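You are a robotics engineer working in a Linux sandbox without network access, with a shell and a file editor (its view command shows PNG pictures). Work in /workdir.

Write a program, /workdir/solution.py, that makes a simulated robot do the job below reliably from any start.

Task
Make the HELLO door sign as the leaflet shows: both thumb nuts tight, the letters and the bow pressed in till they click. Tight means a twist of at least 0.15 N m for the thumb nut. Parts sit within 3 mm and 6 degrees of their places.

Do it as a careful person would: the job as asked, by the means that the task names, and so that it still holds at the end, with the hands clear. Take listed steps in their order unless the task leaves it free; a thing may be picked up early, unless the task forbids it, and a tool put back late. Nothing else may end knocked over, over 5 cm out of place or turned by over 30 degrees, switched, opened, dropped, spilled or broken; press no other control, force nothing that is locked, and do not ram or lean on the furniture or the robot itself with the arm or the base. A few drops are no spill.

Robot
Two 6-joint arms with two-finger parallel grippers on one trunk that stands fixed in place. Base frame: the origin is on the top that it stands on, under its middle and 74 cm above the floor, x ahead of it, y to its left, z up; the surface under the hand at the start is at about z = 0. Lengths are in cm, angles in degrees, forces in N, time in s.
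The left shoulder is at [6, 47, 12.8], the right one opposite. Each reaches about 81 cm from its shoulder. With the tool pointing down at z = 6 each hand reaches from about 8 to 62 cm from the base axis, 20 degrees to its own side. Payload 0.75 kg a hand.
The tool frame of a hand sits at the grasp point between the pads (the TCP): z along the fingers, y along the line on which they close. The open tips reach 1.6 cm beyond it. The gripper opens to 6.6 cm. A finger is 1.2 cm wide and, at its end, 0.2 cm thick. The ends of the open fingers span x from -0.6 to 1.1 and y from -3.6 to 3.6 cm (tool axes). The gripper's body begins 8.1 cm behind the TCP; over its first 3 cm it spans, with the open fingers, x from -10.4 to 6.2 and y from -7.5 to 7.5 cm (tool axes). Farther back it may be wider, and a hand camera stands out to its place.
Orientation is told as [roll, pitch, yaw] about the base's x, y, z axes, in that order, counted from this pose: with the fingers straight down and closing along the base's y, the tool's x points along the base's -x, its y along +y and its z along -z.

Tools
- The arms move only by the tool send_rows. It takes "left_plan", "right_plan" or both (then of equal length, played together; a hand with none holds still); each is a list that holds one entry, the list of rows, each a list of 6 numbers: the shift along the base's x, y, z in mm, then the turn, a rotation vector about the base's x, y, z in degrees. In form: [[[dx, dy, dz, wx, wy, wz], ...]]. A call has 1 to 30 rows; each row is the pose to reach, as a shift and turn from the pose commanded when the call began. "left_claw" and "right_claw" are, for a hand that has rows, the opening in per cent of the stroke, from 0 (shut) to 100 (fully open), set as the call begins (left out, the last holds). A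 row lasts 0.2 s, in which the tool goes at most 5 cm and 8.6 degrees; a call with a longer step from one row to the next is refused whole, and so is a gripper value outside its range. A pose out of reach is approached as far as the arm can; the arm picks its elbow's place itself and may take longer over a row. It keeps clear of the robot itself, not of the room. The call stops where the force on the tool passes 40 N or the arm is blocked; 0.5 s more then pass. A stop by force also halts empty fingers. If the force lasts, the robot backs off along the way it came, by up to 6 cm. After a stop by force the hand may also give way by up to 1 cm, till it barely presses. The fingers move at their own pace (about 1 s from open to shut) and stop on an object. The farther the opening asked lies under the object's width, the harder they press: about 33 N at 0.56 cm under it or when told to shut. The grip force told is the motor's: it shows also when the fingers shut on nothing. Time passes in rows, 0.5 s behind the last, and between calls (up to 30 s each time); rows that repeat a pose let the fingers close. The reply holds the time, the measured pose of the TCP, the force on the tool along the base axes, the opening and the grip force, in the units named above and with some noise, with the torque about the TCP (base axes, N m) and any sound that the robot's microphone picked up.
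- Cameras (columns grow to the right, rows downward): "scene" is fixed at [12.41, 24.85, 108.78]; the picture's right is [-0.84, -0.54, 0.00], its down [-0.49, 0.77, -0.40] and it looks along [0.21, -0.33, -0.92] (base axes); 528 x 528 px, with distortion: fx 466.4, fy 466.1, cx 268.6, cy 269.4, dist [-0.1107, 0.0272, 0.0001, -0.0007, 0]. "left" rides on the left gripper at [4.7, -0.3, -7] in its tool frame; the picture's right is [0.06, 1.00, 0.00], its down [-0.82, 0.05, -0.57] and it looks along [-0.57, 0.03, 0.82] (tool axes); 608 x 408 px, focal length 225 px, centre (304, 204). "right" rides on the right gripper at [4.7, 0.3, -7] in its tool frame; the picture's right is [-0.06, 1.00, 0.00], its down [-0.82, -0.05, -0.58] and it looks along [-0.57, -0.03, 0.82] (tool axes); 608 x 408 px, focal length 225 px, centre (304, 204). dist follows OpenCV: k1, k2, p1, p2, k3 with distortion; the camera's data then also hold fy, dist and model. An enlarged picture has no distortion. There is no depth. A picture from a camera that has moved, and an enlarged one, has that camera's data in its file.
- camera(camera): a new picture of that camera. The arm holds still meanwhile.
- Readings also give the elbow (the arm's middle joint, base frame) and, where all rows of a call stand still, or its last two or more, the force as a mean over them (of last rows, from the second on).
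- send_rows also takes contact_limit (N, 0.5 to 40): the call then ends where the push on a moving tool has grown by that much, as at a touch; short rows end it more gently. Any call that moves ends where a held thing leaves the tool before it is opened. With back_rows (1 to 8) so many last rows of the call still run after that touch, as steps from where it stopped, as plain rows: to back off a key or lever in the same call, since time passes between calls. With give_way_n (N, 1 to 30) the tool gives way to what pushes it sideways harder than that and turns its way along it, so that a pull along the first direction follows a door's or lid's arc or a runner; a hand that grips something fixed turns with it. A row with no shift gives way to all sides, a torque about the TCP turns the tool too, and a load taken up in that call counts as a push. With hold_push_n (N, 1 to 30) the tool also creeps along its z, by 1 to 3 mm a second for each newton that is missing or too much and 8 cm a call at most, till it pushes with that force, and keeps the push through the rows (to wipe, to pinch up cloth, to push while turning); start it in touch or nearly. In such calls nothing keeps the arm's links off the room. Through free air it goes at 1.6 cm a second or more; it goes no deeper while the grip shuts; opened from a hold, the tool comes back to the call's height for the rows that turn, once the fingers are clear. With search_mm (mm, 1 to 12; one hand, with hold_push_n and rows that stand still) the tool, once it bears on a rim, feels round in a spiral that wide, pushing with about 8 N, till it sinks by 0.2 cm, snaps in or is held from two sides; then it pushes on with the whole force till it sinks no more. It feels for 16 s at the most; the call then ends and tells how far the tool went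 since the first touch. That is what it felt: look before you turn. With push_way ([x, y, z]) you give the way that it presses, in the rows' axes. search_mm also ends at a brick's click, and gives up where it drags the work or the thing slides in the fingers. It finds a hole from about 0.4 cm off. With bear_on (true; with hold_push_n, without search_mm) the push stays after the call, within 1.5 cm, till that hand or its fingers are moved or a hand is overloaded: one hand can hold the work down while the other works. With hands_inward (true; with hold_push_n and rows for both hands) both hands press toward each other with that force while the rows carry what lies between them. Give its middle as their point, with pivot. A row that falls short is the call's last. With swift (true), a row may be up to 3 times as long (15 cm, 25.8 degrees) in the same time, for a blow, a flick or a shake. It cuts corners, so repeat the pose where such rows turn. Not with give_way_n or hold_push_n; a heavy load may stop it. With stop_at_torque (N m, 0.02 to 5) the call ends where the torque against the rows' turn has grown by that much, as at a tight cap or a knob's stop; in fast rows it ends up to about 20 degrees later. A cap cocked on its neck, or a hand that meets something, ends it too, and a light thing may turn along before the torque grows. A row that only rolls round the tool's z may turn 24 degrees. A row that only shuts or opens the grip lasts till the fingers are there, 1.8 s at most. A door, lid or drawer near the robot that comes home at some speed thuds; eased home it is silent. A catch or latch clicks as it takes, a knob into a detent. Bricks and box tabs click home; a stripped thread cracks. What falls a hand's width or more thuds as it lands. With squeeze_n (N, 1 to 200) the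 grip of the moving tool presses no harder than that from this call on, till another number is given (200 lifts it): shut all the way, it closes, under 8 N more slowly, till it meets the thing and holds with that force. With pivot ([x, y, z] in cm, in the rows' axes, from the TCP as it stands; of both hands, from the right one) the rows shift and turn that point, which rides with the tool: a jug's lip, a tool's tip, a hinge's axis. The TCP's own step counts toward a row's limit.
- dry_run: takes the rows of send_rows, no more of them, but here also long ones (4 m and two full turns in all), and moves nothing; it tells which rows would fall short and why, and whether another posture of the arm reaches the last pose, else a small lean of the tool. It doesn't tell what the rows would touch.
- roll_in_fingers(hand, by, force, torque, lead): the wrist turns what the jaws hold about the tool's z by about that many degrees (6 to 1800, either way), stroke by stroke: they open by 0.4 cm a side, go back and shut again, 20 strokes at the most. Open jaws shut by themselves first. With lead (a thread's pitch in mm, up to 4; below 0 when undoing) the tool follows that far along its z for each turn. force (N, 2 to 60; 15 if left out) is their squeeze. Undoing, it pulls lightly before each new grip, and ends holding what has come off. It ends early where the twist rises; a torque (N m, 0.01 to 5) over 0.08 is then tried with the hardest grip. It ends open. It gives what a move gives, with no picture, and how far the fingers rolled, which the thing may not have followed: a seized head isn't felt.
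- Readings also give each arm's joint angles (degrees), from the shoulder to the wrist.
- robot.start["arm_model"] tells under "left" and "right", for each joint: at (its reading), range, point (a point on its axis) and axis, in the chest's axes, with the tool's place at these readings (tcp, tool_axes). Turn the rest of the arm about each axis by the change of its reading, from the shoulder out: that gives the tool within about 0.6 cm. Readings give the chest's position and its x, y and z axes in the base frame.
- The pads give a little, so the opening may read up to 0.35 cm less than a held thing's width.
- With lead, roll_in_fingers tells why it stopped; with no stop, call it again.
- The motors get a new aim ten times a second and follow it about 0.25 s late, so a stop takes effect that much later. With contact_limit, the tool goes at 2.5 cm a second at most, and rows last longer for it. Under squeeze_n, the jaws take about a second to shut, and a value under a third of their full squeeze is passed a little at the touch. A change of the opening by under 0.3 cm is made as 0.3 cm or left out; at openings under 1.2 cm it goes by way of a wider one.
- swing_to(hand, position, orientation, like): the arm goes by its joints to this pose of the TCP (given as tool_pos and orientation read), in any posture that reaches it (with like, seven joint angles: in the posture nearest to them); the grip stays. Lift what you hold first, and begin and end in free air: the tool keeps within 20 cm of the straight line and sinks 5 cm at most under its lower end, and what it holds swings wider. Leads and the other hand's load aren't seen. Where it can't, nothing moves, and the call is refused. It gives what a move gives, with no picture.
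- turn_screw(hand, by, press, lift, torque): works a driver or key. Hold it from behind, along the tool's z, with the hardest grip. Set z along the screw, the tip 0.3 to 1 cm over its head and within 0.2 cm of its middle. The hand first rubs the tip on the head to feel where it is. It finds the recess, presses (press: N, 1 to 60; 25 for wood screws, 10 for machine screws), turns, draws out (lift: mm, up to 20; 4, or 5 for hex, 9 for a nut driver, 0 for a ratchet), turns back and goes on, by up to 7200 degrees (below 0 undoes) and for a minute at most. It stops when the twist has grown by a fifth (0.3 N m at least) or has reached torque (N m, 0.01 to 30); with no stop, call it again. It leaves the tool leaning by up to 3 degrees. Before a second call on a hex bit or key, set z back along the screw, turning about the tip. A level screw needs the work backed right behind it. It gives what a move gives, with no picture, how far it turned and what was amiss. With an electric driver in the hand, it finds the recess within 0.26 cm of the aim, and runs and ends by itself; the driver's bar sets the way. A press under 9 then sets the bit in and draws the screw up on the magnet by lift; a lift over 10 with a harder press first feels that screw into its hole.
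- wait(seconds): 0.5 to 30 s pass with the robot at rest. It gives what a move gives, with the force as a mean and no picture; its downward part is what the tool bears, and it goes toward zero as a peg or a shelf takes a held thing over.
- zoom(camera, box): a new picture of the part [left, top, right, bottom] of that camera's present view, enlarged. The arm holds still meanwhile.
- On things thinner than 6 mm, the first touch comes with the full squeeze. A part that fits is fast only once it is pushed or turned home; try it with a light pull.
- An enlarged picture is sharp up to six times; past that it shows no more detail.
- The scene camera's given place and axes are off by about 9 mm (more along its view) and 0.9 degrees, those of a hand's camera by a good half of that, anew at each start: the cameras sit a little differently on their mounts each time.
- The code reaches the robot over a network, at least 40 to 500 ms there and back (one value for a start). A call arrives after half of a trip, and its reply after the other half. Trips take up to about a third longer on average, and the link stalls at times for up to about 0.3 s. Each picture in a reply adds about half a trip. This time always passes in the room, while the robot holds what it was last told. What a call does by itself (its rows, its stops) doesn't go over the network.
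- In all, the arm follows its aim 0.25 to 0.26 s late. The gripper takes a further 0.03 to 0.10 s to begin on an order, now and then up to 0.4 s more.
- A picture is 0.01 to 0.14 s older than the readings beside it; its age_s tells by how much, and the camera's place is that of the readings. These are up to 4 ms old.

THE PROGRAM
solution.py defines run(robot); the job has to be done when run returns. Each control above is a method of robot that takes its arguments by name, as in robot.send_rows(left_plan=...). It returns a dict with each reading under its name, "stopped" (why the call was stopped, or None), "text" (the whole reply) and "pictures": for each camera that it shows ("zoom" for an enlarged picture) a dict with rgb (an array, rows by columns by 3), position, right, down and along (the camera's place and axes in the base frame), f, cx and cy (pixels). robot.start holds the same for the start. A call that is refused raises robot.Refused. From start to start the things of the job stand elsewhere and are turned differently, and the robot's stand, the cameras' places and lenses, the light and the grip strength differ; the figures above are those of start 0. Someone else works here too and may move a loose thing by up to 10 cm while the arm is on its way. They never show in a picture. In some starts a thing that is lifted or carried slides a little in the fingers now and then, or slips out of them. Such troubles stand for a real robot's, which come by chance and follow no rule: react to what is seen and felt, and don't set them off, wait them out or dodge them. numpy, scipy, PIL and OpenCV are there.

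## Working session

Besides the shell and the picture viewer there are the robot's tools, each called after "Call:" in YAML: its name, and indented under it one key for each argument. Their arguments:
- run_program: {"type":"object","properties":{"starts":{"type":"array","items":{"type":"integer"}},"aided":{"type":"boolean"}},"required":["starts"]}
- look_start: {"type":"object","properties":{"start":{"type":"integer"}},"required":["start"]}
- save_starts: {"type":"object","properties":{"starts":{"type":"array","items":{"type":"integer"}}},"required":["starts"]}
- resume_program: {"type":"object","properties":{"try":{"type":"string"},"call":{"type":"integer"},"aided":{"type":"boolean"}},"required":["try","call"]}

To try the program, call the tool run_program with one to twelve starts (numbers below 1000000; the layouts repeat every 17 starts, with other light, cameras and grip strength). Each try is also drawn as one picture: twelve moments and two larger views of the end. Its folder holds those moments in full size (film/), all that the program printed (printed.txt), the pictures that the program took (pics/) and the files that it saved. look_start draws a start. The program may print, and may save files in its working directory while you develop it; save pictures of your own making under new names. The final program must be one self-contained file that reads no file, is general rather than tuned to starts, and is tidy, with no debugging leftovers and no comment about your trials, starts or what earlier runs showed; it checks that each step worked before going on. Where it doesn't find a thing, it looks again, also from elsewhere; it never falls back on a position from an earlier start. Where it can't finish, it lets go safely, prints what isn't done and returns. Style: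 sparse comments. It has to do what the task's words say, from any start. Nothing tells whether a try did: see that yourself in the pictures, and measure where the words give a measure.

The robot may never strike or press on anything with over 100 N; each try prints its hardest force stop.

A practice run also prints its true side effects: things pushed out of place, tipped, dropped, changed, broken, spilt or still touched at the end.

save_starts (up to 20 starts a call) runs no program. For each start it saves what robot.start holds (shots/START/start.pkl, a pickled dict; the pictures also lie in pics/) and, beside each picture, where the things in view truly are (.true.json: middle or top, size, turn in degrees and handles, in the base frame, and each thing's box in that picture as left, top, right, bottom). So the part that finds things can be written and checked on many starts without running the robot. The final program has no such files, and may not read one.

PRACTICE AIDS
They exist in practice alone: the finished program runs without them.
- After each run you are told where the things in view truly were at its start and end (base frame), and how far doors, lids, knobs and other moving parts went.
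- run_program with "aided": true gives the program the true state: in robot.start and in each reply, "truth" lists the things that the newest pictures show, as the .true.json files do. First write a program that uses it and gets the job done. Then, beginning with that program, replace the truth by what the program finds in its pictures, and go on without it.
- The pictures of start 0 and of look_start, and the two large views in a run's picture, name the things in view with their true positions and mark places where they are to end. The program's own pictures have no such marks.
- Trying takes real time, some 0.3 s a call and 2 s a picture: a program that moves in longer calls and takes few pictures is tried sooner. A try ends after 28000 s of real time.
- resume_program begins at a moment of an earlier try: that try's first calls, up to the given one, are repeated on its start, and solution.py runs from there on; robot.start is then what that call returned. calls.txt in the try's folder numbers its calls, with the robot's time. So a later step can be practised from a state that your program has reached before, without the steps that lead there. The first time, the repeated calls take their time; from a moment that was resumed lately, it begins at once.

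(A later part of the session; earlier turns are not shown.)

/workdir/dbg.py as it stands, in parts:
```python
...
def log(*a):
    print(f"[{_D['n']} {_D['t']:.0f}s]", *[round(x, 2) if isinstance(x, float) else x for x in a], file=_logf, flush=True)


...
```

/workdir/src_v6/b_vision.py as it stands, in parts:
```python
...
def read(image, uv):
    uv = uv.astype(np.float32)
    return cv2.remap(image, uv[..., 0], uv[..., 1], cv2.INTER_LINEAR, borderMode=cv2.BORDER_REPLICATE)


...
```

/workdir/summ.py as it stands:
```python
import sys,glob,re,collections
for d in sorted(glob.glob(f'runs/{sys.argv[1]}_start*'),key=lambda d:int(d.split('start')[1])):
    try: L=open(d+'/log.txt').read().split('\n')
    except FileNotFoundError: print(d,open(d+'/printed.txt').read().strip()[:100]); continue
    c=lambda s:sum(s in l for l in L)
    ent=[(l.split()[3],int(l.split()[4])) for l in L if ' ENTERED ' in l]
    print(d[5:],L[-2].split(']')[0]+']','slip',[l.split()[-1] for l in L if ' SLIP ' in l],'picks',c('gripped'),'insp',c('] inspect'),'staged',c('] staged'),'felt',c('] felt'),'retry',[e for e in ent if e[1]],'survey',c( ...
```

```bash
cd /workdir && python3 summ.py 041 | cut -c1-230; echo; grep -n "" runs/041_start70/log.txt | cut -c1-210 | sed -n '28,130p'
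```

```text
041_start62 [576 1171s] slip [] picks 14 insp 16 staged 4 felt 4 retry [] survey 1 reach 0 fstop 0 thud 0 | The sign is made.
041_start63 [593 1123s] slip [] picks 13 insp 13 staged 3 felt 0 retry [] survey 1 reach 0 fstop 0 thud 0 | The sign is made.
041_start64 [596 1126s] slip [] picks 14 insp 14 staged 4 felt 2 retry [] survey 1 reach 0 fstop 0 thud 0 | The sign is made.
041_start65 [590 1097s] slip [] picks 14 insp 16 staged 4 felt 2 retry [] survey 1 reach 0 fstop 0 thud 0 | The sign is made.
041_start66 [583 1095s] slip [] picks 14 insp 15 staged 4 felt 2 retry [] survey 1 reach 0 fstop 0 thud 0 | The sign is made.
041_start67 [600 1336s] slip ['leaf'] picks 15 insp 15 staged 4 felt 3 retry [] survey 1 reach 0 fstop 0 thud 0 | The sign is made.
041_start68 [594 1292s] slip ['nut'] picks 14 insp 16 staged 3 felt 2 retry [] survey 1 reach 0 fstop 0 thud 0 | The sign is made.
041_start69 [584 1223s] slip [] picks 14 insp 15 staged 4 felt 3 retry [] survey 1 reach 0 fstop 0 thud 0 | The sign is made.
041_start70 [393 642s] slip ['nut', 'nut'] picks 6 insp 8 staged 2 felt 0 retry [('nut', 5), ('nut', 3)] survey 15 reach 0 fstop 4 thud 1 | Stopped: the round is not to be seen. Not fitted: nut, nut, H, E, L, L, O, leaf,
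041_start71 [554 1182s] slip [] picks 13 insp 13 staged 3 felt 3 retry [] survey 1 reach 0 fstop 0 thud 0 | The sign is made.
041_start72 [518 1006s] slip [] picks 12 insp 12 staged 2 felt 2 retry [] survey 1 reach 0 fstop 0 thud 0 | The sign is made.
041_start73 [544 1048s] slip [] picks 13 insp 13 staged 3 felt 7 retry [] survey 1 reach 0 fstop 0 thud 0 | The sign is made.

28:[57 109s] ENTERED plank 0 [ 0.04 -0.02  1.6  -0.14 -0.26 -0.05]
29:[58 111s] down [ 0.05 -0.03 -0.05 -0.17 -0.23 -0.14] [2.5 2.7 2.7]
30:[61 114s] seated? plank 0.96 382 [ 0.11 -0.08 -0.02 -0.   -0.16 -0.05]
31:[61 114s] checkpoint step1
32:[64 121s] known [('leaf', 0.89, array([42. , 21. ,  3.2])), ('bow', 0.9, array([27.5, 23. ,  3.9])), ('nut', 0.96, array([ 38.6, -33.8,   2.1])), ('nut', 0.95, array([ 35.3, -42.1,   2.3])), ('L', 0.95, arra
33:[66 125s] inspect nut [ 38.58 -33.82   2.12] [('nut', 0.92, array([ 38.44, -33.91,   2.37]), 5)]
34:[67 125s] stance 0.98 [-0.02 -0.13  0.06 -4.66 -1.56 -1.48]
35:[67 125s] bore 55.704285 62.416702
36:[69 128s] pre-grasp nut 0.0 0.96 [ 0.01 -0.06 -0.15 -0.12 -0.25 -0.02] 0.9 2.28 [0. 0. 0.]
37:[72 132s] at grasp [ 0.07 -0.02  0.12 -0.05  0.31 -0.24]
38:[73 135s] gripped 2.45 [ 0.03 -0.06  0.11  0.14  0.21 -0.24]
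39:[74 136s] checkpoint held1
40:[78 144s] round 0.99 264 [-0.06 -0.15  0.04 -0.16 -0.12 -0.05] [0.01 0.02 0.03 0.11 0.15 0.1 ]
41:[79 144s] in hand nut 0.96 175 [ 0.01  0.02 -0.17  0.64 -0.96  0.4 ] [0.37 0.27 0.37]
42:[79 144s] mouth 0.89 32 [ 0.02  0.07  0.    0.01  0.   -0.  ] [0.01 0.01 0.03 0.11 0.11 0.11]
43:[79 144s] sign 0.99 438 [-0.    0.    0.03 -0.13 -0.07  0.02] [0.01 0.01 0.01 0.08 0.11 0.07]
44:[82 148s] in hand nut 0.94 257 [-0.01 -0.01  0.01 -0.32  0.04 -0.52] [0.2  0.15 0.2 ]
45:[83 148s] sign 1.0 617 [ 0.02  0.05  0.01 -0.19 -0.02  0.03] [0.01 0.01 0.01 0.05 0.1  0.07]
46:[83 148s] HOVER nut [ 0.02  0.04 -0.02  0.    0.    0.01]
47:[85 152s] PECK nut 0.01 [ 38.27 -21.8 ] [-1.2  0.5  5.7]
48:[86 154s] PECK nut 0.03 [ 38.28 -21.8 ] [-4.3 -3.9  7.3]
49:[90 159s] round 0.24 320 [ 1.38 -1.87 -0.22 -0.06  0.11  8.23] [0.06 0.05 0.05 0.16 0.16 0.27]
50:[94 165s] survey 0.9 [ 37.86 -15.06   3.02] -82.27
51:[98 173s] round 0.37 268 [ 0.36  0.67 -0.04  0.07  0.02 -2.38] [0.03 0.05 0.07 0.17 0.17 0.21]
52:[99 173s] in hand nut 0.9 179 [ 0.11 -0.02 -0.11 -0.75 -7.17  3.69] [0.42 0.34 0.38]
53:[102 179s] in hand nut 0.95 82 [ 0.03  0.   -0.04 -0.19 -0.86  2.28] [1.16 0.92 1.08]
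54:[105 184s] staged [ 0.33  0.03 -0.57 -0.52  0.71  0.12]
55:[110 192s] inspect nut [ 29.37 -12.55   3.82] [('nut', 0.97, array([ 29.28, -12.71,   3.78]), 3)]
56:[111 192s] stance 0.9 [ 0.01 -0.03  0.4  -4.82 -0.36  4.5 ]
57:[111 192s] bore 47.707607 55.22796
58:[113 196s] pre-grasp nut 0.1 0.97 [-0.07  0.12 -0.09  4.27 -1.18 -0.13] 4.1 4.07 [0. 0. 0.]
59:[116 201s] at grasp [ 0.   -0.05 -0.02 -0.01  0.02  0.1 ]
60:[117 203s] gripped 2.42 [-0.   -0.03 -0.04 -0.01  0.01  0.1 ]
61:[118 205s] checkpoint held1
62:[122 213s] round 0.41 259 [ 0.36  0.75 -0.07  0.07  0.05 -2.41] [0.03 0.05 0.05 0.17 0.16 0.21]
63:[126 218s] survey 0.89 [ 38.18 -15.2    2.1 ] -82.21
64:[130 227s] round 0.37 263 [ 0.33  0.63  0.02  0.06 -0.02 -2.35] [0.04 0.06 0.08 0.17 0.17 0.22]
65:[131 227s] in hand nut 0.96 173 [ 0.03 -0.   -0.14  0.2  -0.27 -0.08] [0.38 0.25 0.38]
66:[131 227s] mouth 0.36 29 [ 0.11  0.04  0.    0.    0.   -0.  ] [0.02 0.01 0.03 0.11 0.11 0.11]
67:[131 227s] sign 0.37 470 [ 0.25  0.04  0.18  0.1  -0.01 -1.7 ] [0.03 0.03 0.08 0.11 0.11 0.16]
68:[145 248s] in hand nut 0.63 262 [ 0.03 -0.08  0.1  -2.73 -1.91  0.96] [0.32 0.26 0.26]
69:[146 248s] sign 0.33 606 [-0.09  0.17  0.25  0.11  0.02  0.63] [0.03 0.01 0.03 0.1  0.11 0.16]
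70:[146 248s] HOVER nut [0. 0. 0. 0. 0. 0.]
71:[159 269s] PECK nut -0.38 [ 38.06 -28.22] [-3.9 -2.7 19.8]
72:[160 271s] PECK nut -0.38 [ 38.11 -28.18] [-6.1 -3.7 22.8]
73:[164 276s] round 0.29 235 [-0.73 -0.19  0.12  0.07 -0.07  2.12] [0.05 0.04 0.09 0.17 0.17 0.24]
74:[168 282s] survey 0.9 [ 38.11 -14.     2.04] -82.11
75:[172 291s] round 0.37 279 [ 0.29  0.58  0.08  0.09 -0.05 -2.15] [0.03 0.06 0.09 0.17 0.17 0.22]
76:[173 291s] in hand nut 0.93 174 [ 0.17  0.03  0.58  1.09 -4.16  3.75] [0.39 0.28 0.36]
77:[173 291s] mouth 0.47 30 [ 0.03 -0.17  0.    0.    0.    0.  ] [0.01 0.02 0.03 0.11 0.11 0.11]
78:[173 291s] sign 0.38 496 [ 0.23  0.07  0.21  0.11 -0.01 -1.58] [0.02 0.02 0.06 0.11 0.11 0.14]
79:[187 313s] in hand nut 0.91 236 [ 0.02 -0.01  0.03 -0.62  0.68  0.91] [0.26 0.17 0.24]
80:[188 313s] sign 0.28 643 [-0.29  0.34  0.2   0.08  0.03  0.6 ] [0.03 0.01 0.03 0.1  0.11 0.16]
81:[188 313s] HOVER nut [0. 0. 0. 0. 0. 0.]
82:[201 334s]   <send_rows> stopped in row 6 (right hand): the force on the tool passed its limit at 40 N (the readings are from after the stop); the commanded pose is now the measured one
83:[201 334s] stopped right stopped in row 6 (right hand): the force on the tool passed its limit at 40 N (the readings are from after the stop); the commanded pose is now the measured one []
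84:[201 334s] PECK nut -0.98 [ 38.18 -26.91] [-1.8 -0.5  1.4]
85:[202 336s] PECK nut -0.93 [ 38.19 -26.89] [-3.8 -2.5 29.3]
86:[206 341s] round 0.31 220 [-1.17 -0.47 -0.02 -0.    0.02 -1.39] [0.02 0.04 0.05 0.17 0.16 0.2 ]
87:[210 347s] survey 0.91 [ 38.12 -12.51   2.1 ] -81.55
88:[214 356s] round 0.35 304 [ 0.3   0.72 -0.05  0.07  0.02 -2.26] [0.03 0.05 0.06 0.17 0.17 0.19]
89:[215 356s] in hand nut 0.97 168 [ 0.01  0.01  0.01  0.25 -0.48  0.05] [0.38 0.26 0.36]
90:[215 356s] mouth 0.54 28 [ 0.03 -0.17  0.    0.    0.   -0.  ] [0.01 0.01 0.03 0.11 0.11 0.11]
91:[215 356s] sign 0.33 546 [ 0.22  0.1   0.2   0.1  -0.01 -1.47] [0.02 0.02 0.06 0.11 0.11 0.14]
92:[228 376s] in hand nut 0.92 235 [ 0.01 -0.    0.01  0.02 -0.16 -0.02] [0.24 0.18 0.23]
93:[229 376s] sign 0.28 644 [-0.29  0.2   0.18  0.08  0.03  0.31] [0.03 0.02 0.03 0.1  0.11 0.16]
94:[229 376s] HOVER nut [0. 0. 0. 0. 0. 0.]
95:[236 388s] PECK nut 0.32 [ 37.89 -26.03] [-2.5 -2.4  8.2]
96:[236 388s] ENTERED nut 5 [ 0.2  -0.05  0.58 -0.15 -0.72  0.61]
97:[239 392s] stroke False True
98:[243 397s] seated? nut 0.29 287 [-1.29  0.2   0.51 -4.42  2.04 -3.12]
99:[243 397s] SLIP nut
100:[248 404s] round 0.66 531 [ 2.13 -1.85  0.38 -0.03 -0.33 11.27] [0.01 0.01 0.02 0.14 0.14 0.05]
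101:[252 412s] survey 0.91 [ 37.09 -14.97   1.57] -70.23
102:[255 421s] round 0.71 475 [-0.12 -0.36  0.41 -0.01 -0.18 -0.02] [0.01 0.01 0.02 0.14 0.13 0.05]
103:[256 421s] seated? nut 0.22 376 [ 0.7  -0.43  1.62 -2.13  0.6   7.03]
104:[266 446s] inspect nut [ 35.31 -42.34   2.12] [('nut', 0.92, array([ 35.25, -42.32,   2.32]), 6)]
105:[267 446s] stance 0.99 [-0.13 -0.16  0.12 -5.6   1.31 -5.63]
106:[267 446s] bore 57.411785 59.299103
107:[269 448s] pre-grasp nut 0.0 0.94 [-0.05 -0.04 -0.16 -0.13 -0.24 -0.  ] 0.9 2.26 [0. 0. 0.]
108:[272 453s] at grasp [ 0.1  -0.04  0.15  0.02  0.22  0.02]
109:[273 455s] gripped 2.42 [ 0.1  -0.04  0.14  0.02  0.22  0.02]
110:[274 457s] checkpoint held1
111:[278 464s] round 0.64 278 [ 0.13 -0.2   0.15 -0.18 -0.09  1.39] [0.02 0.03 0.04 0.16 0.16 0.13]
112:[282 469s] survey 0.92 [ 36.93 -14.87   2.08] -70.25
113:[286 477s] round 0.5 281 [ 0.13 -0.5   0.25  0.01 -0.1   1.85] [0.03 0.03 0.05 0.16 0.16 0.16]
114:[287 477s] in hand nut 0.96 175 [ 0.05  0.   -0.15  0.48 -1.03  0.04] [0.37 0.25 0.36]
115:[287 477s] mouth 0.53 30 [ 0.02 -0.1  -0.    0.   -0.   -0.  ] [0.01 0.01 0.03 0.11 0.11 0.11]
116:[287 477s] sign 0.5 448 [ 0.07 -0.05  0.13 -0.01 -0.02  0.64] [0.02 0.02 0.05 0.11 0.11 0.13]
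117:[290 481s] in hand nut 0.94 255 [-0.01 -0.    0.02 -0.03  0.09  0.08] [0.2  0.15 0.21]
118:[291 481s] sign 0.47 591 [-0.02 -0.07 -0.12 -0.15  0.05  0.24] [0.02 0.01 0.03 0.1  0.11 0.13]
119:[291 481s] HOVER nut [0. 0. 0. 0. 0. 0.]
120:[295 488s] PECK nut -0.33 [ 39.56 -27.95] [-1.9 -1.8  9.9]
121:[296 490s] PECK nut -0.16 [ 39.63 -27.98] [-5.9 -4.7 11.1]
122:[300 495s] round 0.49 286 [ 0.13 -0.49  0.24  0.   -0.09  1.91] [0.03 0.03 0.05 0.16 0.16 0.16]
123:[304 500s] survey 0.92 [ 36.92 -14.85   2.11] -70.19
124:[308 508s] round 0.48 286 [ 0.15 -0.48  0.24  0.01 -0.09  1.84] [0.03 0.03 0.05 0.16 0.16 0.16]
125:[309 508s] in hand nut 0.92 175 [-0.01  0.01  0.15 -0.19  1.55  6.07] [0.42 0.27 0.43]
126:[309 508s] mouth 0.71 31 [ 0.01 -0.19  0.   -0.    0.    0.  ] [0.01 0.01 0.03 0.11 0.11 0.11]
127:[309 508s] sign 0.48 463 [ 0.08 -0.04  0.12 -0.01 -0.02  0.59] [0.02 0.02 0.05 0.11 0.11 0.13]
128:[312 512s] in hand nut 0.94 235 [-0.06 -0.05  0.17 -3.16 -2.1   2.12] [0.23 0.16 0.22]
129:[313 512s] sign 0.43 616 [ 0.04 -0.07  0.27 -0.01 -0.03  0.36] [0.01 0.01 0.03 0.1  0.11 0.12]
130:[313 512s] HOVER nut [0. 0. 0. 0. 0. 0.]
```

View /workdir/runs/041_start70/film.png

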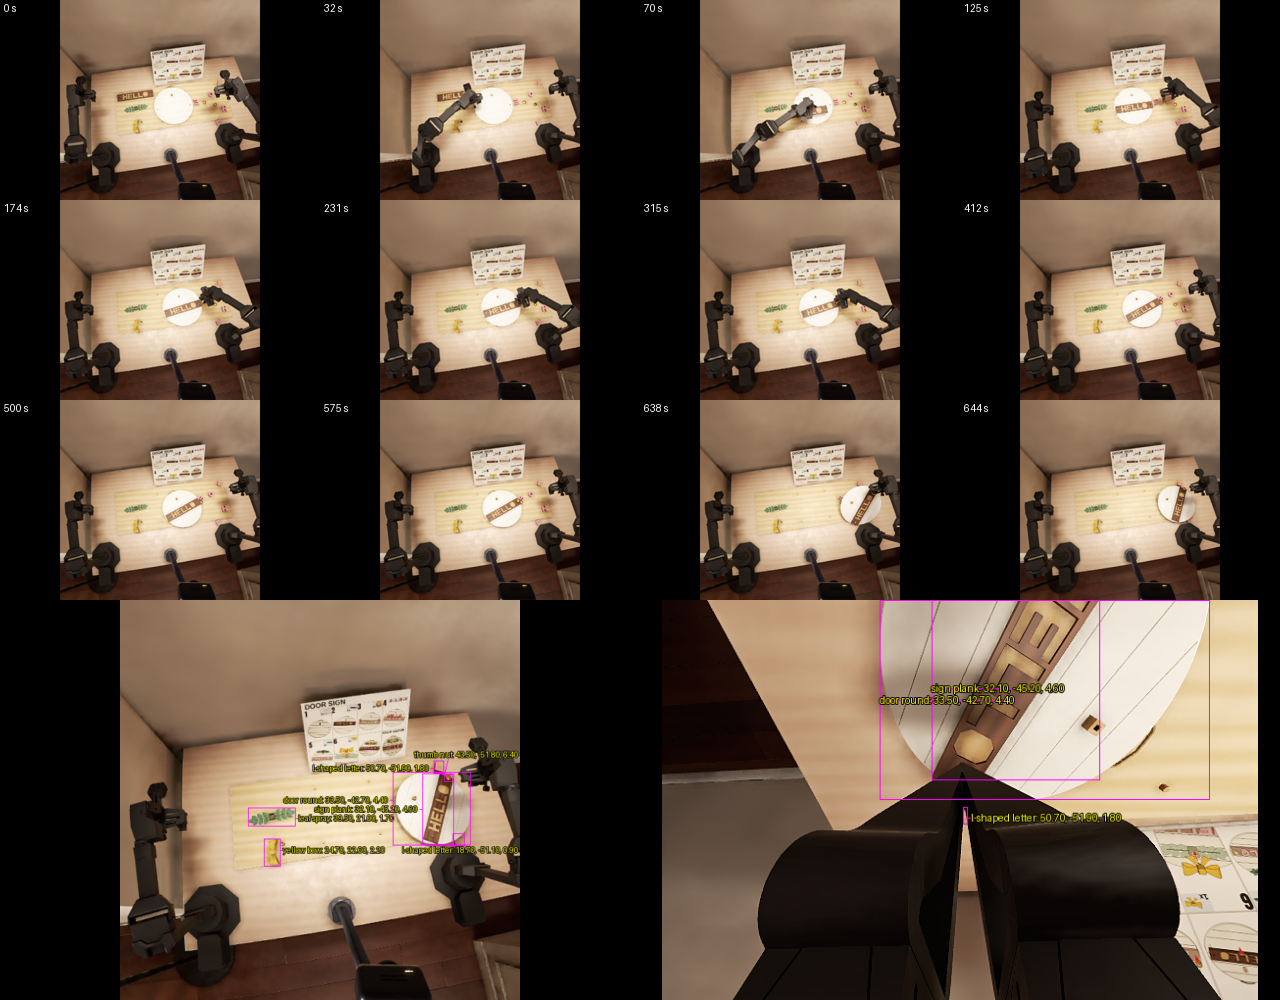

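```bash
cd /workdir && cat > g_peck.py <<'EOF'
import glob,re,sys
rows=[]
for f in sorted(glob.glob('runs/0[2-9]*_start*/log.txt')):
    if int(f[5:8])<26: continue
    L=open(f).read().split('\n'); cur=[]
    for i,l in enumerate(L):
        if ' PECK nut' in l: cur.append(float(l.split()[4]))
        elif cur:
            nxt=[x for x in L[i:i+8] if 'seated? nut' in x]
            rows.append((cur,'ENTERED' in l,f[5:-8],nxt[0].split('] ',1)[1] if nxt else l[:80])); cur=[]
print(len(rows))
import numpy as np
ok=[r[0][-1] for r in rows if r[1]]
print(np.percentile(ok,[0,2,5,10,25,50,75,90,100]))
print('first',np.percentile([r[0][0] for r in rows if r[1]],[0,2,5,10,25,50,75,90,100]))
for r in rows:
    if len(r[0])>1 or not r[1] or r[0][0]<0.08: print(*r)
EOF
python3 g_peck.py | cut -c1-200; grep -n "STUD\|NUT_" src/c_shapes.py | head -20
```

```text
180
[0.06  0.09  0.099 0.13  0.15  0.19  0.23  0.29  0.38 ]
first [-0.04    0.0108  0.06    0.09    0.14    0.19    0.225   0.282   0.38  ]
[0.1, 0.2] True 026_start10 seated? nut 0.91 360 [ 0.05  0.01  0.65  0.9  -0.    4.16]
[0.06, 0.05] False 026_start3 [236 489s] round 1.0 185 [-0.16 -0.03 -0.01  0.12  0.02 -0.17] [0.02 0.02 0.03 0
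[-0.09, 0.03] False 026_start8 [96 164s] round 1.0 163 [ 0.01  0.01 -0.01 -0.01  0.    0.01] [0.01 0.02 0.03 0.
[-0.07, -0.07] False 026_start9 [224 460s] round 0.92 144 [ 0.13  0.02 -0.01 -0.03  0.01  0.02] [0.11 0.03 0.05 
[0.02, 0.02] False 026_start9 [236 475s] round 0.98 140 [ 0.43  0.02 -0.01 -0.    0.01  0.05] [0.04 0.03 0.05 
[0.12, 0.17] True 029_start19 seated? nut 0.93 354 [ 0.12  0.15  0.73 -1.28  0.2  -2.45]
[-0.04, 0.08] False 029_start21 [101 211s] round 0.99 104 [-0.01 -0.    0.   -0.01  0.01 -0.02] [0.02 0.01 0.03 
[0.08, 0.28] True 029_start21 seated? nut 0.88 343 [-0.07 -0.15  0.59 -1.26 -0.06  7.77]
[-0.04, 0.31] True 029_start21 seated? nut 0.88 363 [-0.03 -0.08  0.61  0.24 -1.24  8.92]
[0.1, 0.19] True 029_start23 seated? nut 0.91 344 [ 0.01 -0.09  0.7   0.03  1.06 -0.28]
[-0.03, 0.04] False 029_start25 [88 172s] round 1.0 177 [ 0.02  0.    0.01  0.06 -0.03  0.01] [0.01 0.02 0.03 0.
[0.12, 0.12] False 030_start26 [226 434s] round 0.98 147 [-0.19  0.09 -0.01  0.02  0.02  0.37] [0.02 0.01 0.03 
[0.08, 0.08] False 030_start26 [238 448s] round 0.97 157 [-0.2   0.19 -0.02  0.01  0.01  0.9 ] [0.02 0.01 0.03 
[0.09, 0.1] False 030_start26 [252 465s] round 0.98 141 [-0.01 -0.02  0.    0.02  0.02 -0.04] [0.02 0.02 0.03 
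[-0.08, 0.03] False 030_start26 [262 477s] round 0.98 129 [-0.05 -0.   -0.03  0.    0.    0.23] [0.02 0.01 0.03 
[0.1, 0.11] False 030_start29 [224 469s] round 0.95 164 [-0.3  -0.09  0.   -0.04  0.    0.11] [0.02 0.02 0.03 
[0.09, 0.08] False 030_start29 [238 488s] round 0.99 157 [-0.18  0.01  0.   -0.1   0.01 -0.1 ] [0.02 0.02 0.03 
[0.04, 0.04] False 030_start29 [249 502s] round 0.08 158 [-0.12 -0.16  0.01  0.    0.   -0.15] [0.07 0.11 0.09 
[0.08, 0.08] False 030_start29 [259 514s] round 0.48 157 [-0.02 -0.01  0.02 -0.07  0.02  0.15] [0.02 0.02 0.03 
[0.06, 0.1] False 030_start30 [87 184s] round 1.0 185 [ 0.19 -0.13 -0.01 -0.06 -0.   -0.36] [0.01 0.02 0.03 0.
[0.09, 0.14] True 030_start30 seated? nut 0.94 351 [ 0.03 -0.01  0.77 -1.08  0.1  -2.76]
[0.1, 0.18] True 030_start31 seated? nut 0.93 364 [ 0.16  0.17  0.69 -1.14 -0.07 11.71]
[0.06, 0.14] True 030_start33 seated? nut 0.94 349 [ 0.03  0.27  0.76 -0.94 -0.2  -6.32]
[0.07, 0.15] True 030_start33 seated? nut 0.94 314 [ 0.   -0.05  0.62  0.71  0.98 -8.56]
[0.12, 0.15] True 030_start40 seated? nut 0.93 339 [ 0.11  0.2   0.7  -0.8  -0.16  4.81]
[-0.14, -0.13] False 030_start42 [223 445s] round 0.98 151 [ 0.01  0.01  0.   -0.01 -0.01 -0.  ] [0.02 0.02 0.03 
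[-0.04, -0.04] False 030_start44 [218 438s] round 0.87 122 [ 0.    0.01 -0.01  0.   -0.   -0.  ] [0.3  0.03 0.05 
[-0.01, -0.01] False 030_start44 [228 450s] round 0.87 119 [-0.    0.01 -0.01  0.01 -0.    0.03] [0.3  0.03 0.05 
[-0.02, -0.01] False 030_start44 [240 465s] round 0.86 118 [ 0.    0.01 -0.    0.01 -0.   -0.01] [0.3  0.03 0.05 
[-0.0, -0.0] False 030_start44 [254 483s] round 0.86 121 [ 0.    0.    0.    0.01  0.   -0.  ] [0.3  0.03 0.05 
[-0.02, -0.04] False 030_start44 [265 497s] round 0.87 120 [ 0.    0.01  0.02  0.03  0.01 -0.01] [0.3  0.03 0.05 
[-0.04, -0.04] False 030_start44 [280 520s] in hand nut 0.93 93 [ 0.01 -0.01 -0.11 -0.16  1.06 -0.06] [0.89 0.68 
[-0.04, -0.03] False 030_start44 [312 573s] round 0.87 119 [ 0.    0.02  0.01  0.02  0.   -0.05] [0.3  0.03 0.05 
[-0.2, -0.02] False 030_start44 [323 586s] round 0.87 120 [ 0.   -0.01 -0.    0.01 -0.    0.04] [0.3  0.03 0.05 
[-0.04, -0.03] False 030_start44 [334 599s] round 0.86 120 [ 0.   -0.02 -0.01  0.   -0.   -0.01] [0.3  0.03 0.05 
[-0.05, -0.02] False 030_start44 [346 615s] round 0.85 122 [ 0.    0.03  0.01  0.02  0.   -0.01] [0.3  0.03 0.05 
[-0.04, -0.04] False 030_start44 [360 632s] round 0.87 120 [0.   0.   0.01 0.02 0.   0.01] [0.3  0.03 0.05 0.16 0
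[-0.05, -0.04] False 030_start44 [372 652s] in hand nut 0.9 93 [ 0.01  0.   -0.13  0.15  1.23 -0.05] [0.86 0.68 0
[-0.01, -0.01] False 030_start44 [401 702s] round 0.85 119 [-0.   -0.02 -0.    0.01  0.   -0.02] [0.3  0.03 0.05 
[-0.03, -0.02] False 030_start44 [412 715s] round 0.88 118 [-0.    0.03  0.    0.01  0.    0.  ] [0.3  0.03 0.05 
[-0.03, -0.04] False 030_start44 [423 729s] round 0.86 122 [ 0.   -0.01  0.01  0.02  0.    0.02] [0.3  0.03 0.05 
[-0.04, -0.04] False 030_start44 [435 744s] round 0.87 120 [ 0.    0.   -0.01  0.   -0.   -0.02] [0.3  0.03 0.05 
[-0.01, -0.01] False 030_start44 [447 759s] round 0.85 122 [-0.    0.01  0.01  0.02  0.    0.01] [0.3  0.03 0.05 
[-0.14, -0.01] False 030_start44 [457 775s] in hand nut 0.9 93 [ 0.02  0.01 -0.07  0.18  0.43  2.32] [0.91 0.76 0
[-0.04, -0.03] False 030_start44 [491 832s] round 0.87 121 [-0.    0.02  0.01  0.02  0.    0.01] [0.3  0.03 0.05 
[-0.13, -0.05] False 030_start44 [504 849s] round 0.88 122 [ 0.    0.   -0.01  0.   -0.   -0.  ] [0.3  0.03 0.05 
[-0.04, -0.04] False 030_start44 [517 866s] round 0.86 123 [ 0.   -0.02 -0.01 -0.   -0.    0.01] [0.3  0.03 0.05 
[-0.03, -0.02] False 030_start44 [528 879s] round 0.87 125 [ 0.    0.01  0.01  0.01  0.   -0.01] [0.3  0.03 0.05 
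[-0.06, -0.06] False 030_start44 [539 892s] round 0.87 120 [-0.   -0.01 -0.    0.01 -0.   -0.  ] [0.3  0.03 0.05 
[-0.04, -0.04] False 030_start44 [551 912s] in hand nut 0.91 94 [ 0.01  0.01 -0.11  0.21  1.37  1.65] [0.87 0.68 
[-0.03, -0.03] False 030_start44 [581 962s] round 0.87 119 [-0.    0.01 -0.    0.01 -0.    0.01] [0.3  0.03 0.05 
[-0.02, -0.01] False 030_start44 [595 979s] round 0.85 121 [-0.   -0.01 -0.01 -0.   -0.   -0.01] [0.3  0.03 0.05 
[-0.01, -0.01] False 030_start44 [608 996s] round 0.87 117 [-0.    0.02  0.    0.01  0.    0.  ] [0.3  0.03 0.05 
[-0.02, -0.06] False 030_start44 [620 1011s] round 0.85 122 [ 0.   -0.03 -0.    0.01  0.    0.01] [0.3  0.03 0.05
[-0.02, -0.03] False 030_start44 [633 1027s] round 0.87 120 [ 0.    0.02  0.02  0.03  0.   -0.03] [0.3  0.03 0.05
[-0.02, -0.01] False 030_start44 [645 1047s] in hand nut 0.91 92 [ 0.02  0.   -0.1   0.12  0.98 -0.02] [0.86 0.67
[-0.01, -0.01] False 030_start44 [674 1095s] round 0.86 122 [ 0.    0.02 -0.    0.01 -0.   -0.01] [0.3  0.03 0.05
[-0.03, -0.03] False 030_start44 [690 1116s] round 0.86 118 [-0.   -0.05 -0.    0.01  0.   -0.01] [0.3  0.03 0.05
[-0.02, -0.02] False 030_start44 [700 1128s] round 0.86 117 [-0.    0.01 -0.    0.01 -0.    0.  ] [0.3  0.03 0.05
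[0.01, 0.01] False 030_start44 [712 1143s] round 0.85 121 [ 0.    0.    0.01  0.01  0.   -0.01] [0.3  0.03 0.05
[-0.04, -0.04] False 030_start44 [722 1155s] round 0.87 119 [ 0.    0.01 -0.    0.01 -0.   -0.  ] [0.3  0.03 0.05
[-0.01, -0.0] False 030_start44 [734 1175s] in hand nut 0.9 93 [ 0.01 -0.   -0.1  -0.03  1.03 -0.27] [0.9  0.64 
[0.0, 0.06] True 035_start50 seated? nut 0.89 312 [-0.27  0.12  0.69  0.94 -0.62  4.71]
[0.05, 0.13] True 035_start51 seated? nut 0.95 358 [ 0.08 -0.    0.68  1.25 -0.26 -1.01]
[0.03, 0.04] False 035_start52 [91 162s] round 0.92 409 [ 0.15  0.08  0.02  0.01 -0.02  0.57] [0.01 0.01 0.02 0
[0.03, 0.09] True 035_start53 seated? nut 0.86 354 [ 0.15  0.08  0.66 -1.    0.23  0.68]
[-0.11, -0.09] False 035_start55 [206 396s] round 0.96 403 [ 0.01 -0.   -0.   -0.    0.08  0.01] [0.01 0.01 0.01 
[-0.1, -0.06] False 035_start55 [219 412s] round 0.96 404 [ 0.02 -0.01 -0.01 -0.    0.09 -0.01] [0.01 0.01 0.01 
[0.0, 0.01] False 035_start57 [94 190s] round 0.93 247 [ 0.04 -0.05  0.01  0.16 -0.05 -0.22] [0.01 0.02 0.03 0
[0.06] True 035_start57 seated? nut 0.96 343 [-0.02  0.03  0.77 -0.89 -0.27  1.96]
[-0.1, 0.01] False 035_start61 [223 430s] round 0.97 287 [-0.04 -0.02 -0.04  0.27 -0.02  0.01] [0.01 0.01 0.03 
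[0.01, 0.03] False 041_start70 [90 159s] round 0.24 320 [ 1.38 -1.87 -0.22 -0.06  0.11  8.23] [0.06 0.05 0.05 0
[-0.38, -0.38] False 041_start70 [164 276s] round 0.29 235 [-0.73 -0.19  0.12  0.07 -0.07  2.12] [0.05 0.04 0.09 
[-0.98, -0.93] False 041_start70 [206 341s] round 0.31 220 [-1.17 -0.47 -0.02 -0.    0.02 -1.39] [0.02 0.04 0.05 
[-0.33, -0.16] False 041_start70 [300 495s] round 0.49 286 [ 0.13 -0.49  0.24  0.   -0.09  1.91] [0.03 0.03 0.05 
[0.0, 0.11] True 041_start70 seated? nut 0.94 385 [-0.01  0.04  1.5  -3.14  0.62  5.45]
64:STUD_X, STUD_Y, STUD_TOP, PEG_Y, PEG_TOP = 13.1, -2.0, 2.1, 8.5, 1.8
66:NUT_TOP, HUB_TOP, BOW_TOP, BOW_SEAT = 2.2, 1.55, 3.72, 0.22
119:    return Shape(lathe([(0.9, 0), (1.28, 0.33), (1.28, 1.76), (0.89, NUT_TOP)], 16), YELLOW)
125:    foot, neck, top = (level_ring(star * r, z) for r, z in ((1.3, 0.35), (1.3, 1.76), (0.9, NUT_TOP)))
133:    stud = [(0.26, 0), (0.26, STUD_TOP - 0.12), (0.17, STUD_TOP)]
135:            Shape(lathe(stud, 12, (-STUD_X, STUD_Y)) + lathe(stud, 12, (STUD_X, STUD_Y)), DARK),
150:DISC, STUDS, PEG = round_shapes()
156:NUT_WAIST = Shape(lathe([(1.28, 0.33), (1.28, 1.76)], 16), None)
157:STUD_END = Shape(lathe([(0.25, PLANK_TOP), (0.25, STUD_TOP - 0.1), (0.17, STUD_TOP)], 12), None)
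```

```bash
cd /workdir && cat src/b_vision.py | sed -n 95,290p; cat x_resume.py; grep -n "checkpoint" runs/041_start70/log.txt | head -4; sed -n 60,110p dbg.py
```

```text
        return mask

    @staticmethod
    def spread(pic, T, a, b, spacing):
        """Points along the segments: in the shape's frame, in the picture, and the normals there."""
        n = np.ceil(np.linalg.norm(b - a, axis=1) / 1.5).astype(int)
        i = np.repeat(np.arange(len(a)), n)
        d = (b - a)[i] / n[i, None]
        a = a[i] + d * (np.arange(len(i)) - np.repeat(np.cumsum(n) - n, n))[:, None]
        qa, qb = apply(T, a), apply(T, a + d)
        ua, ub = pic.pixel(qa), pic.pixel(qb)
        length = np.linalg.norm(ub - ua, axis=1)
        near = np.all((np.maximum(ua, ub) > 0) & (np.minimum(ua, ub) < pic.size), axis=1)
        use = near & (np.minimum(qa[:, 2], qb[:, 2]) > 1)
        n = np.where(use, np.floor(length / spacing + np.arange(len(a)) * 0.618 % 1), 0).astype(int)
        i = np.repeat(np.arange(len(a)), n)
        s = (np.arange(len(i)) - np.repeat(np.cumsum(n) - n, n) + 0.5) / n[i]
        P = a[i] + d[i] * s[:, None]
        along = (ub - ua)[i] / length[i, None]
        return P, pic.pixel(apply(T, P)), along[:, ::-1] * (1, -1)

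    def outline(self, pic, T, mask, spacing):
        front = self.facing(T)[self.owner]
        first = np.flatnonzero(front)[np.unique(self.edge_id[front], return_index=True)[1]]
        P, uv, n = self.spread(pic, T, self.a[first], self.b[first], spacing)
        keep = pic.sees(uv, mask)
        P, uv, n = P[keep], uv[keep], n[keep]
        if not len(P):
            return P, uv, n
        a = pic.pixel(apply(T, self.a[front])).astype(np.float32)
        b = pic.pixel(apply(T, self.b[front])).astype(np.float32)
        starts = np.flatnonzero(np.diff(self.owner[front], prepend=-1))
        probe = np.r_[uv + 0.05 * n, uv - 0.05 * n].astype(np.float32)
        px, py = probe[:, :1], probe[:, 1:]
        rise = b[:, 1] - a[:, 1]
        slope = (b[:, 0] - a[:, 0]) / np.where(rise == 0, 1, rise)
        crossed = ((a[:, 1] > py) != (b[:, 1] > py)) & (px < a[:, 0] + (py - a[:, 1]) * slope)
        plus, minus = np.logical_xor.reduceat(crossed, starts, axis=1).any(1).reshape(2, -1)
        keep = plus != minus
        return P[keep], uv[keep], (n * np.where(plus, -1, 1)[:, None])[keep]


def profiles(pic, uv, n, reach):
    t = np.arange(-reach - 4, reach + 5.0)
    line = uv[:, None] + t[None, :, None] * n[:, None]
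    side = (n[:, ::-1] * (1, -1))[:, None] * 1.5
    colour = (read(pic.smooth, line) + read(pic.smooth, line + side) + read(pic.smooth, line - side)) / 3
    return t, line, colour


def peaks(response, sharp, t, least):
    """The three best peaks of each row: where they lie, and how much each counts."""
    inner = response[:, 1:-1]
    top = np.where((inner > response[:, :-2]) & (inner >= response[:, 2:]), inner, 0)
    k = np.argsort(-top, axis=1)[:, :3]
    rows = np.arange(len(top))[:, None]
    strength = top[rows, k]
    k = k + 1
    lo, mid, hi = (sharp[rows, k + d] for d in (-1, 0, 1))
    fine = np.clip((hi - lo) / (2 * np.maximum(2 * mid - lo - hi, 0.3 * np.abs(hi - lo) + 1e-6)), -1, 1)
    return t[k] + fine, np.where(strength > least, strength / (strength + 3 * least), 0)


def find_steps(pic, mask, uv, n, reach, tint):
    t, line, colour = profiles(pic, uv, n, reach)
    level = np.log(colour + 10)
    drop = (level[:, :-4] + level[:, 1:-3] - level[:, 3:-1] - level[:, 4:]) / 2
    response = np.linalg.norm(drop, axis=2) / 3 if tint is None else drop @ tint
    sharp = np.linalg.norm(colour[:, 1:-3] - colour[:, 3:-1], axis=2)
    seen = pic.sees(line, mask, 0)
    return peaks(response * (seen[:, :-4] & seen[:, 4:]), sharp, t[2:-2], 0.04)


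def find_lines(pic, mask, uv, n, reach):
    t, line, colour = profiles(pic, uv, n, reach + 2)
    level = np.log(colour.mean(2) + 10)
    core = (level[:, 3:-5] + 2 * level[:, 4:-4] + level[:, 5:-3]) / 4
    response = np.minimum(level[:, :-8], level[:, 8:]) - core
    seen = pic.sees(line, mask, 0)
    return peaks(response * (seen[:, :-8] & seen[:, 8:]), -core, t[4:-4], 0.015)


class Sight:
    """One shape in one picture; `covers` lists (shape, pose) pairs that may hide it."""

    def __init__(self, pic, shape, covers=(), offset=None):
        self.pic, self.shape = pic, shape
        self.offset = np.eye(4) if offset is None else offset
        self.mask = pic.hidden
        if covers:
            mask = np.zeros_like(pic.hidden)
            for other, T in covers:
                other.draw(mask, pic, T)
            self.mask = pic.hidden | cv2.dilate(mask, np.ones((7, 7), np.uint8))

    def measure(self, T, reach, spacing):
        pic, shape = self.pic, self.shape
        T = inv(pic.pose) @ T @ self.offset
        parts = []
        P, uv, n = shape.outline(pic, T, self.mask, spacing)
        if len(P):
            parts.append((P, uv, n) + find_steps(pic, self.mask, uv, n, reach, shape.tint))
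        if shape.lines is not None:
            P, uv, n = shape.spread(pic, T, shape.lines[:, 0], shape.lines[:, 1], spacing)
            keep = pic.sees(uv, self.mask)
            P, uv, n = P[keep], uv[keep], n[keep]
            if len(P):
                found, strength = find_lines(pic, self.mask, uv, n, reach)
                glare = (strength[:, 0] == 0) & (read(pic.smooth, uv[None])[0].min(1) > 247)
                parts.append([x[~glare] for x in (P, uv, n, found, strength)])
        if not parts:
            return 0
        P, uv, self.n, self.found, self.strength = (np.concatenate(x) for x in zip(*parts))
        self.P = apply(self.offset, P)
        self.found = self.found + (uv * self.n).sum(1)[:, None]
        return len(P)

    def residuals(self, T, scale):
        """Misses in pixels, their weights, and their change with a step of the pose."""
        T = inv(self.pic.pose) @ T
        Q = apply(T, self.P)
        miss = self.found - (self.pic.pixel(Q) * self.n).sum(1)[:, None]
        weight = self.strength / (1 + (miss / scale) ** 2) ** 2
        rows, best = np.arange(len(Q)), weight.argmax(1)
        g = np.c_[self.n, -(self.n * Q[:, :2]).sum(1) / Q[:, 2]] * (self.pic.f / Q[:, 2:])
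        g = g @ T[:3, :3]
        return miss[rows, best], weight[rows, best], np.c_[g, np.cross(self.P, g)]


class Fit:
    """A pose, the share of the outline found there, and the uncertainty (cm, rad; own axes)."""

    def __init__(self, T, share=0.0, count=0, info=None):
        self.T, self.share, self.count = T, share, count
        self.sd = np.full(6, 9.0) if info is None else np.sqrt(np.diag(np.linalg.inv(info)))


def fit(sights, T, sd, reaches=(12, 6, 3, 3), prior=None, spacing=5):
    """Moves pose T until the outlines lie on the edges seen; sd tells how far the prior may be off."""
    prior = T if prior is None else prior
    firm = np.diag(1 / np.asarray(sd, float) ** 2)
    for reach in reaches:
        seen = [s for s in sights if s.measure(T, reach, spacing * (1.6 if reach > 4 else 1))]
        if not seen:
            return Fit(T)
        for scale in np.maximum(reach * np.array([0.8, 0.6, 0.45, 0.35]), 1.2):
            info, pull = firm.copy(), firm @ gap(T, prior)
            misses = []
            for s in seen:
                miss, weight, J = s.residuals(T, scale)
                misses.append(np.where(weight > 0, np.abs(miss), 99))
                weight = weight * s.shape.weight / scale ** 2
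                info += J.T @ (J * weight[:, None])
                pull += J.T @ (weight * miss)
            T = T @ step(np.linalg.solve(info, pull))
    misses = np.concatenate(misses)
    return Fit(T, float(np.mean(1 / (1 + (misses / 1.8) ** 4))), len(misses), info)


def slide(sights, T, span, turns=(0,), keep=1):
    """The poses near T, shifted across the view by up to span and turned about z, that suit the picture best."""
    pic = sights[0].pic
    centre = sights[0].shape.middle
    depth = apply(inv(pic.pose) @ T, centre)[2]
    reach = span * pic.f / depth
    shrink = max(1.0, reach / 22)
    small = cv2.resize(pic.rgb, None, fx=1 / shrink, fy=1 / shrink, interpolation=cv2.INTER_AREA)
    small = np.log(cv2.GaussianBlur(small, (0, 0), 1.0) + 10)
    cover = cv2.resize(sights[0].mask.astype(np.float32), small.shape[1::-1], interpolation=cv2.INTER_AREA)
    clear = cv2.dilate(cover, np.ones((5, 5), np.uint8)) < 0.1
    slopes = []
    for s in sights:
        level = small @ s.shape.tint
        g = np.dstack([cv2.Sobel(level, cv2.CV_32F, 1, 0), cv2.Sobel(level, cv2.CV_32F, 0, 1)]) * clear[..., None]
        slopes.append(np.pad(g / (np.linalg.norm(g, axis=2, keepdims=True) + 0.25), ((1, 1), (1, 1), (0, 0))))
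    axis = np.arange(-round(reach / shrink), round(reach / shrink) + 1)
    shifts = np.stack(np.meshgrid(axis, axis), -1).reshape(-1, 2)
    found = []
    for angle in turns:
        U = T @ pose(centre) @ turn(Z * angle) @ pose(-centre)
        score, count = np.zeros(len(shifts)), 1
        for s, g in zip(sights, slopes):
            _, uv, n = s.shape.outline(pic, inv(pic.pose) @ U @ s.offset, np.zeros_like(s.mask), max(6, 2 * shrink))
            if len(uv):
                seen = read(g, (uv[None] + 0.5) / shrink + 0.5 + shifts[:, None])
                score += (np.maximum(-(seen * n).sum(2), 0) ** 2).sum(1)
                count += len(uv)
        best = score.argmax()
        move = pic.pose[:3, :3] @ np.r_[shifts[best] * shrink * depth / pic.f, 0]
        found.append((score[best] / count, pose(move) @ U))
    return [U for _, U in sorted(found, key=lambda f: -f[0])[:keep]]
def run(robot):
    job, more = restore(robot)
    job.failed = getattr(job, "failed", [])
    try:
        for name, seat, finish in job.steps()[len(job.placed):len(job.placed) + STEPS]:
            job.install(name, seat, finish)
        print("done")
    except (Trouble, robot.Refused) as trouble:
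        print(f"Stopped: {trouble}.")
    job.leave()
STEPS = 1
12:[22 38s] checkpoint step0
24:[50 99s] checkpoint held0
31:[61 114s] checkpoint step1
39:[74 136s] checkpoint held1
        return f


def _freeze(x):
    if isinstance(x, (Job, Arm, Part, Picture)):
        return {"__c": type(x).__name__, **{k: _freeze(v) for k, v in x.__dict__.items() if k not in ("robot", "rgb", "smooth", "hidden")}}
    if isinstance(x, list):
        return [_freeze(v) for v in x]
    if isinstance(x, dict):
        return {k: _freeze(v) for k, v in x.items()}
    return x


def _thaw(x, robot):
    if isinstance(x, dict) and "__c" in x:
        o = object.__new__(globals()[x["__c"]])
        o.__dict__.update({k: _thaw(v, robot) for k, v in x.items() if k != "__c"})
        if x["__c"] in ("Job", "Arm"):
            o.robot = robot
        return o
    if isinstance(x, list):
        return [_thaw(v, robot) for v in x]
    if isinstance(x, dict):
        return {k: _thaw(v, robot) for k, v in x.items()}
    return x


def checkpoint(job, tag, **more):
    log("checkpoint", tag)
    _pickle.dump((_D["n"], _freeze(job), more), open(f"cp_{tag}.pkl", "wb"))


def restore(robot):
    import base64
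    n, job, more = _pickle.loads(base64.b64decode(_CP))
    _D["n"] = n
    return _thaw(job, robot), more


def truth(robot, camera="scene"):
    r = robot.camera(camera=camera)
    log("truth", [(t["name"][:10], t["centre"], t["yaw"], t["tilt"]) for t in r.get("truth", []) if "board" not in t["name"]])


def G6(A, B):
    return gap(A, B) / ([1] * 3 + [DEG] * 3)
```

```bash
cd /workdir && python3 - <<'EOF'
import glob,numpy as np
S=[];R=[]
for f in sorted(glob.glob('runs/035_start*/log.txt')+glob.glob('runs/041_start*/log.txt')):
    if 'start70' in f: continue
    L=open(f).read().split('\n')
    for i,l in enumerate(L):
        w=l.split()
        if len(w)>3 and w[2]=='sign':
            S.append(float(w[3]))
            if S[-1]<0.6: print(f[5:-8],l[:110])
        if len(w)>3 and w[2]=='round':
            R.append(float(w[3]))
            if R[-1]<0.72: print(f[5:-8],l[:130])
print(len(S),np.percentile(S,[0,1,5,25,50]),len(R),np.percentile(R,[0,1,5,25,50]))
EOF
grep -n -B6 -A12 "SLIP nut" runs/041_start68/log.txt | cut -c1-170
```

```text
426 [0.66   0.7025 0.7525 0.87   0.95  ] 251 [0.76  0.82  0.855 0.94  0.97 ]
83-[201 465s] pre-grasp nut 0.0 0.95 [-0.19 -0.01 -0.06 -4.16 -0.48  0.05] 1.3 3.32 [0. 0. 0.]
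84-[203 470s] at grasp [ 0.04 -0.01  0.06 -0.09  0.14 -0.01]
85-[204 472s] gripped 2.42 [ 0.01 -0.03  0.02  0.01  0.04 -0.01]
86-[205 474s] checkpoint held2
87-[207 479s]   <send_rows> stopped in row 10 (left hand): the held thing left the tool; the commanded pose is now the measured one
88-[207 479s] stopped left stopped in row 10 (left hand): the held thing left the tool; the commanded pose is now the measured one []
89:[207 479s] SLIP nut
90-[211 486s] round 0.96 571 [ 0.45  0.09 -0.13 -0.03  0.22  0.48] [0.01 0.01 0.02 0.12 0.11 0.07]
91-[212 486s] seated? nut 0.14 334 [-0.02  0.64  1.05 -5.22  0.07 -6.26]
92-[216 495s] inspect nut [27.47  6.83  1.95] [('nut', 0.93, array([27.4 ,  6.94,  2.62]), 4)]
93-[217 495s] stance 0.97 [-0.11 -0.01 -0.21 -2.09  1.93  2.37]
94-[217 495s] bore 32.30683 36.030384
95-[219 498s] pre-grasp nut 0.0 0.95 [-0.06  0.01 -0.25 -0.21 -0.16 -0.01] 1.3 2.16 [0. 0. 0.]
96-[222 504s] at grasp [ 0.06  0.01  0.04  0.08 -0.15 -0.01]
97-[223 507s] gripped 2.45 [ 0.06 -0.03 -0.01  0.18 -0.05 -0.11]
98-[224 509s] checkpoint held2
99-[228 516s] round 0.98 319 [ 0.04 -0.06  0.01  0.13  0.05 -0.16] [0.01 0.02 0.03 0.1  0.14 0.09]
100-[229 516s] in hand nut 0.87 184 [ 0.08  0.   -0.17  0.34 -1.33  0.47] [0.4 0.3 0.4]
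101-[229 516s] mouth 0.71 30 [-0.11  0.01  0.   -0.    0.    0.  ] [0.01 0.01 0.03 0.11 0.11 0.11]
```

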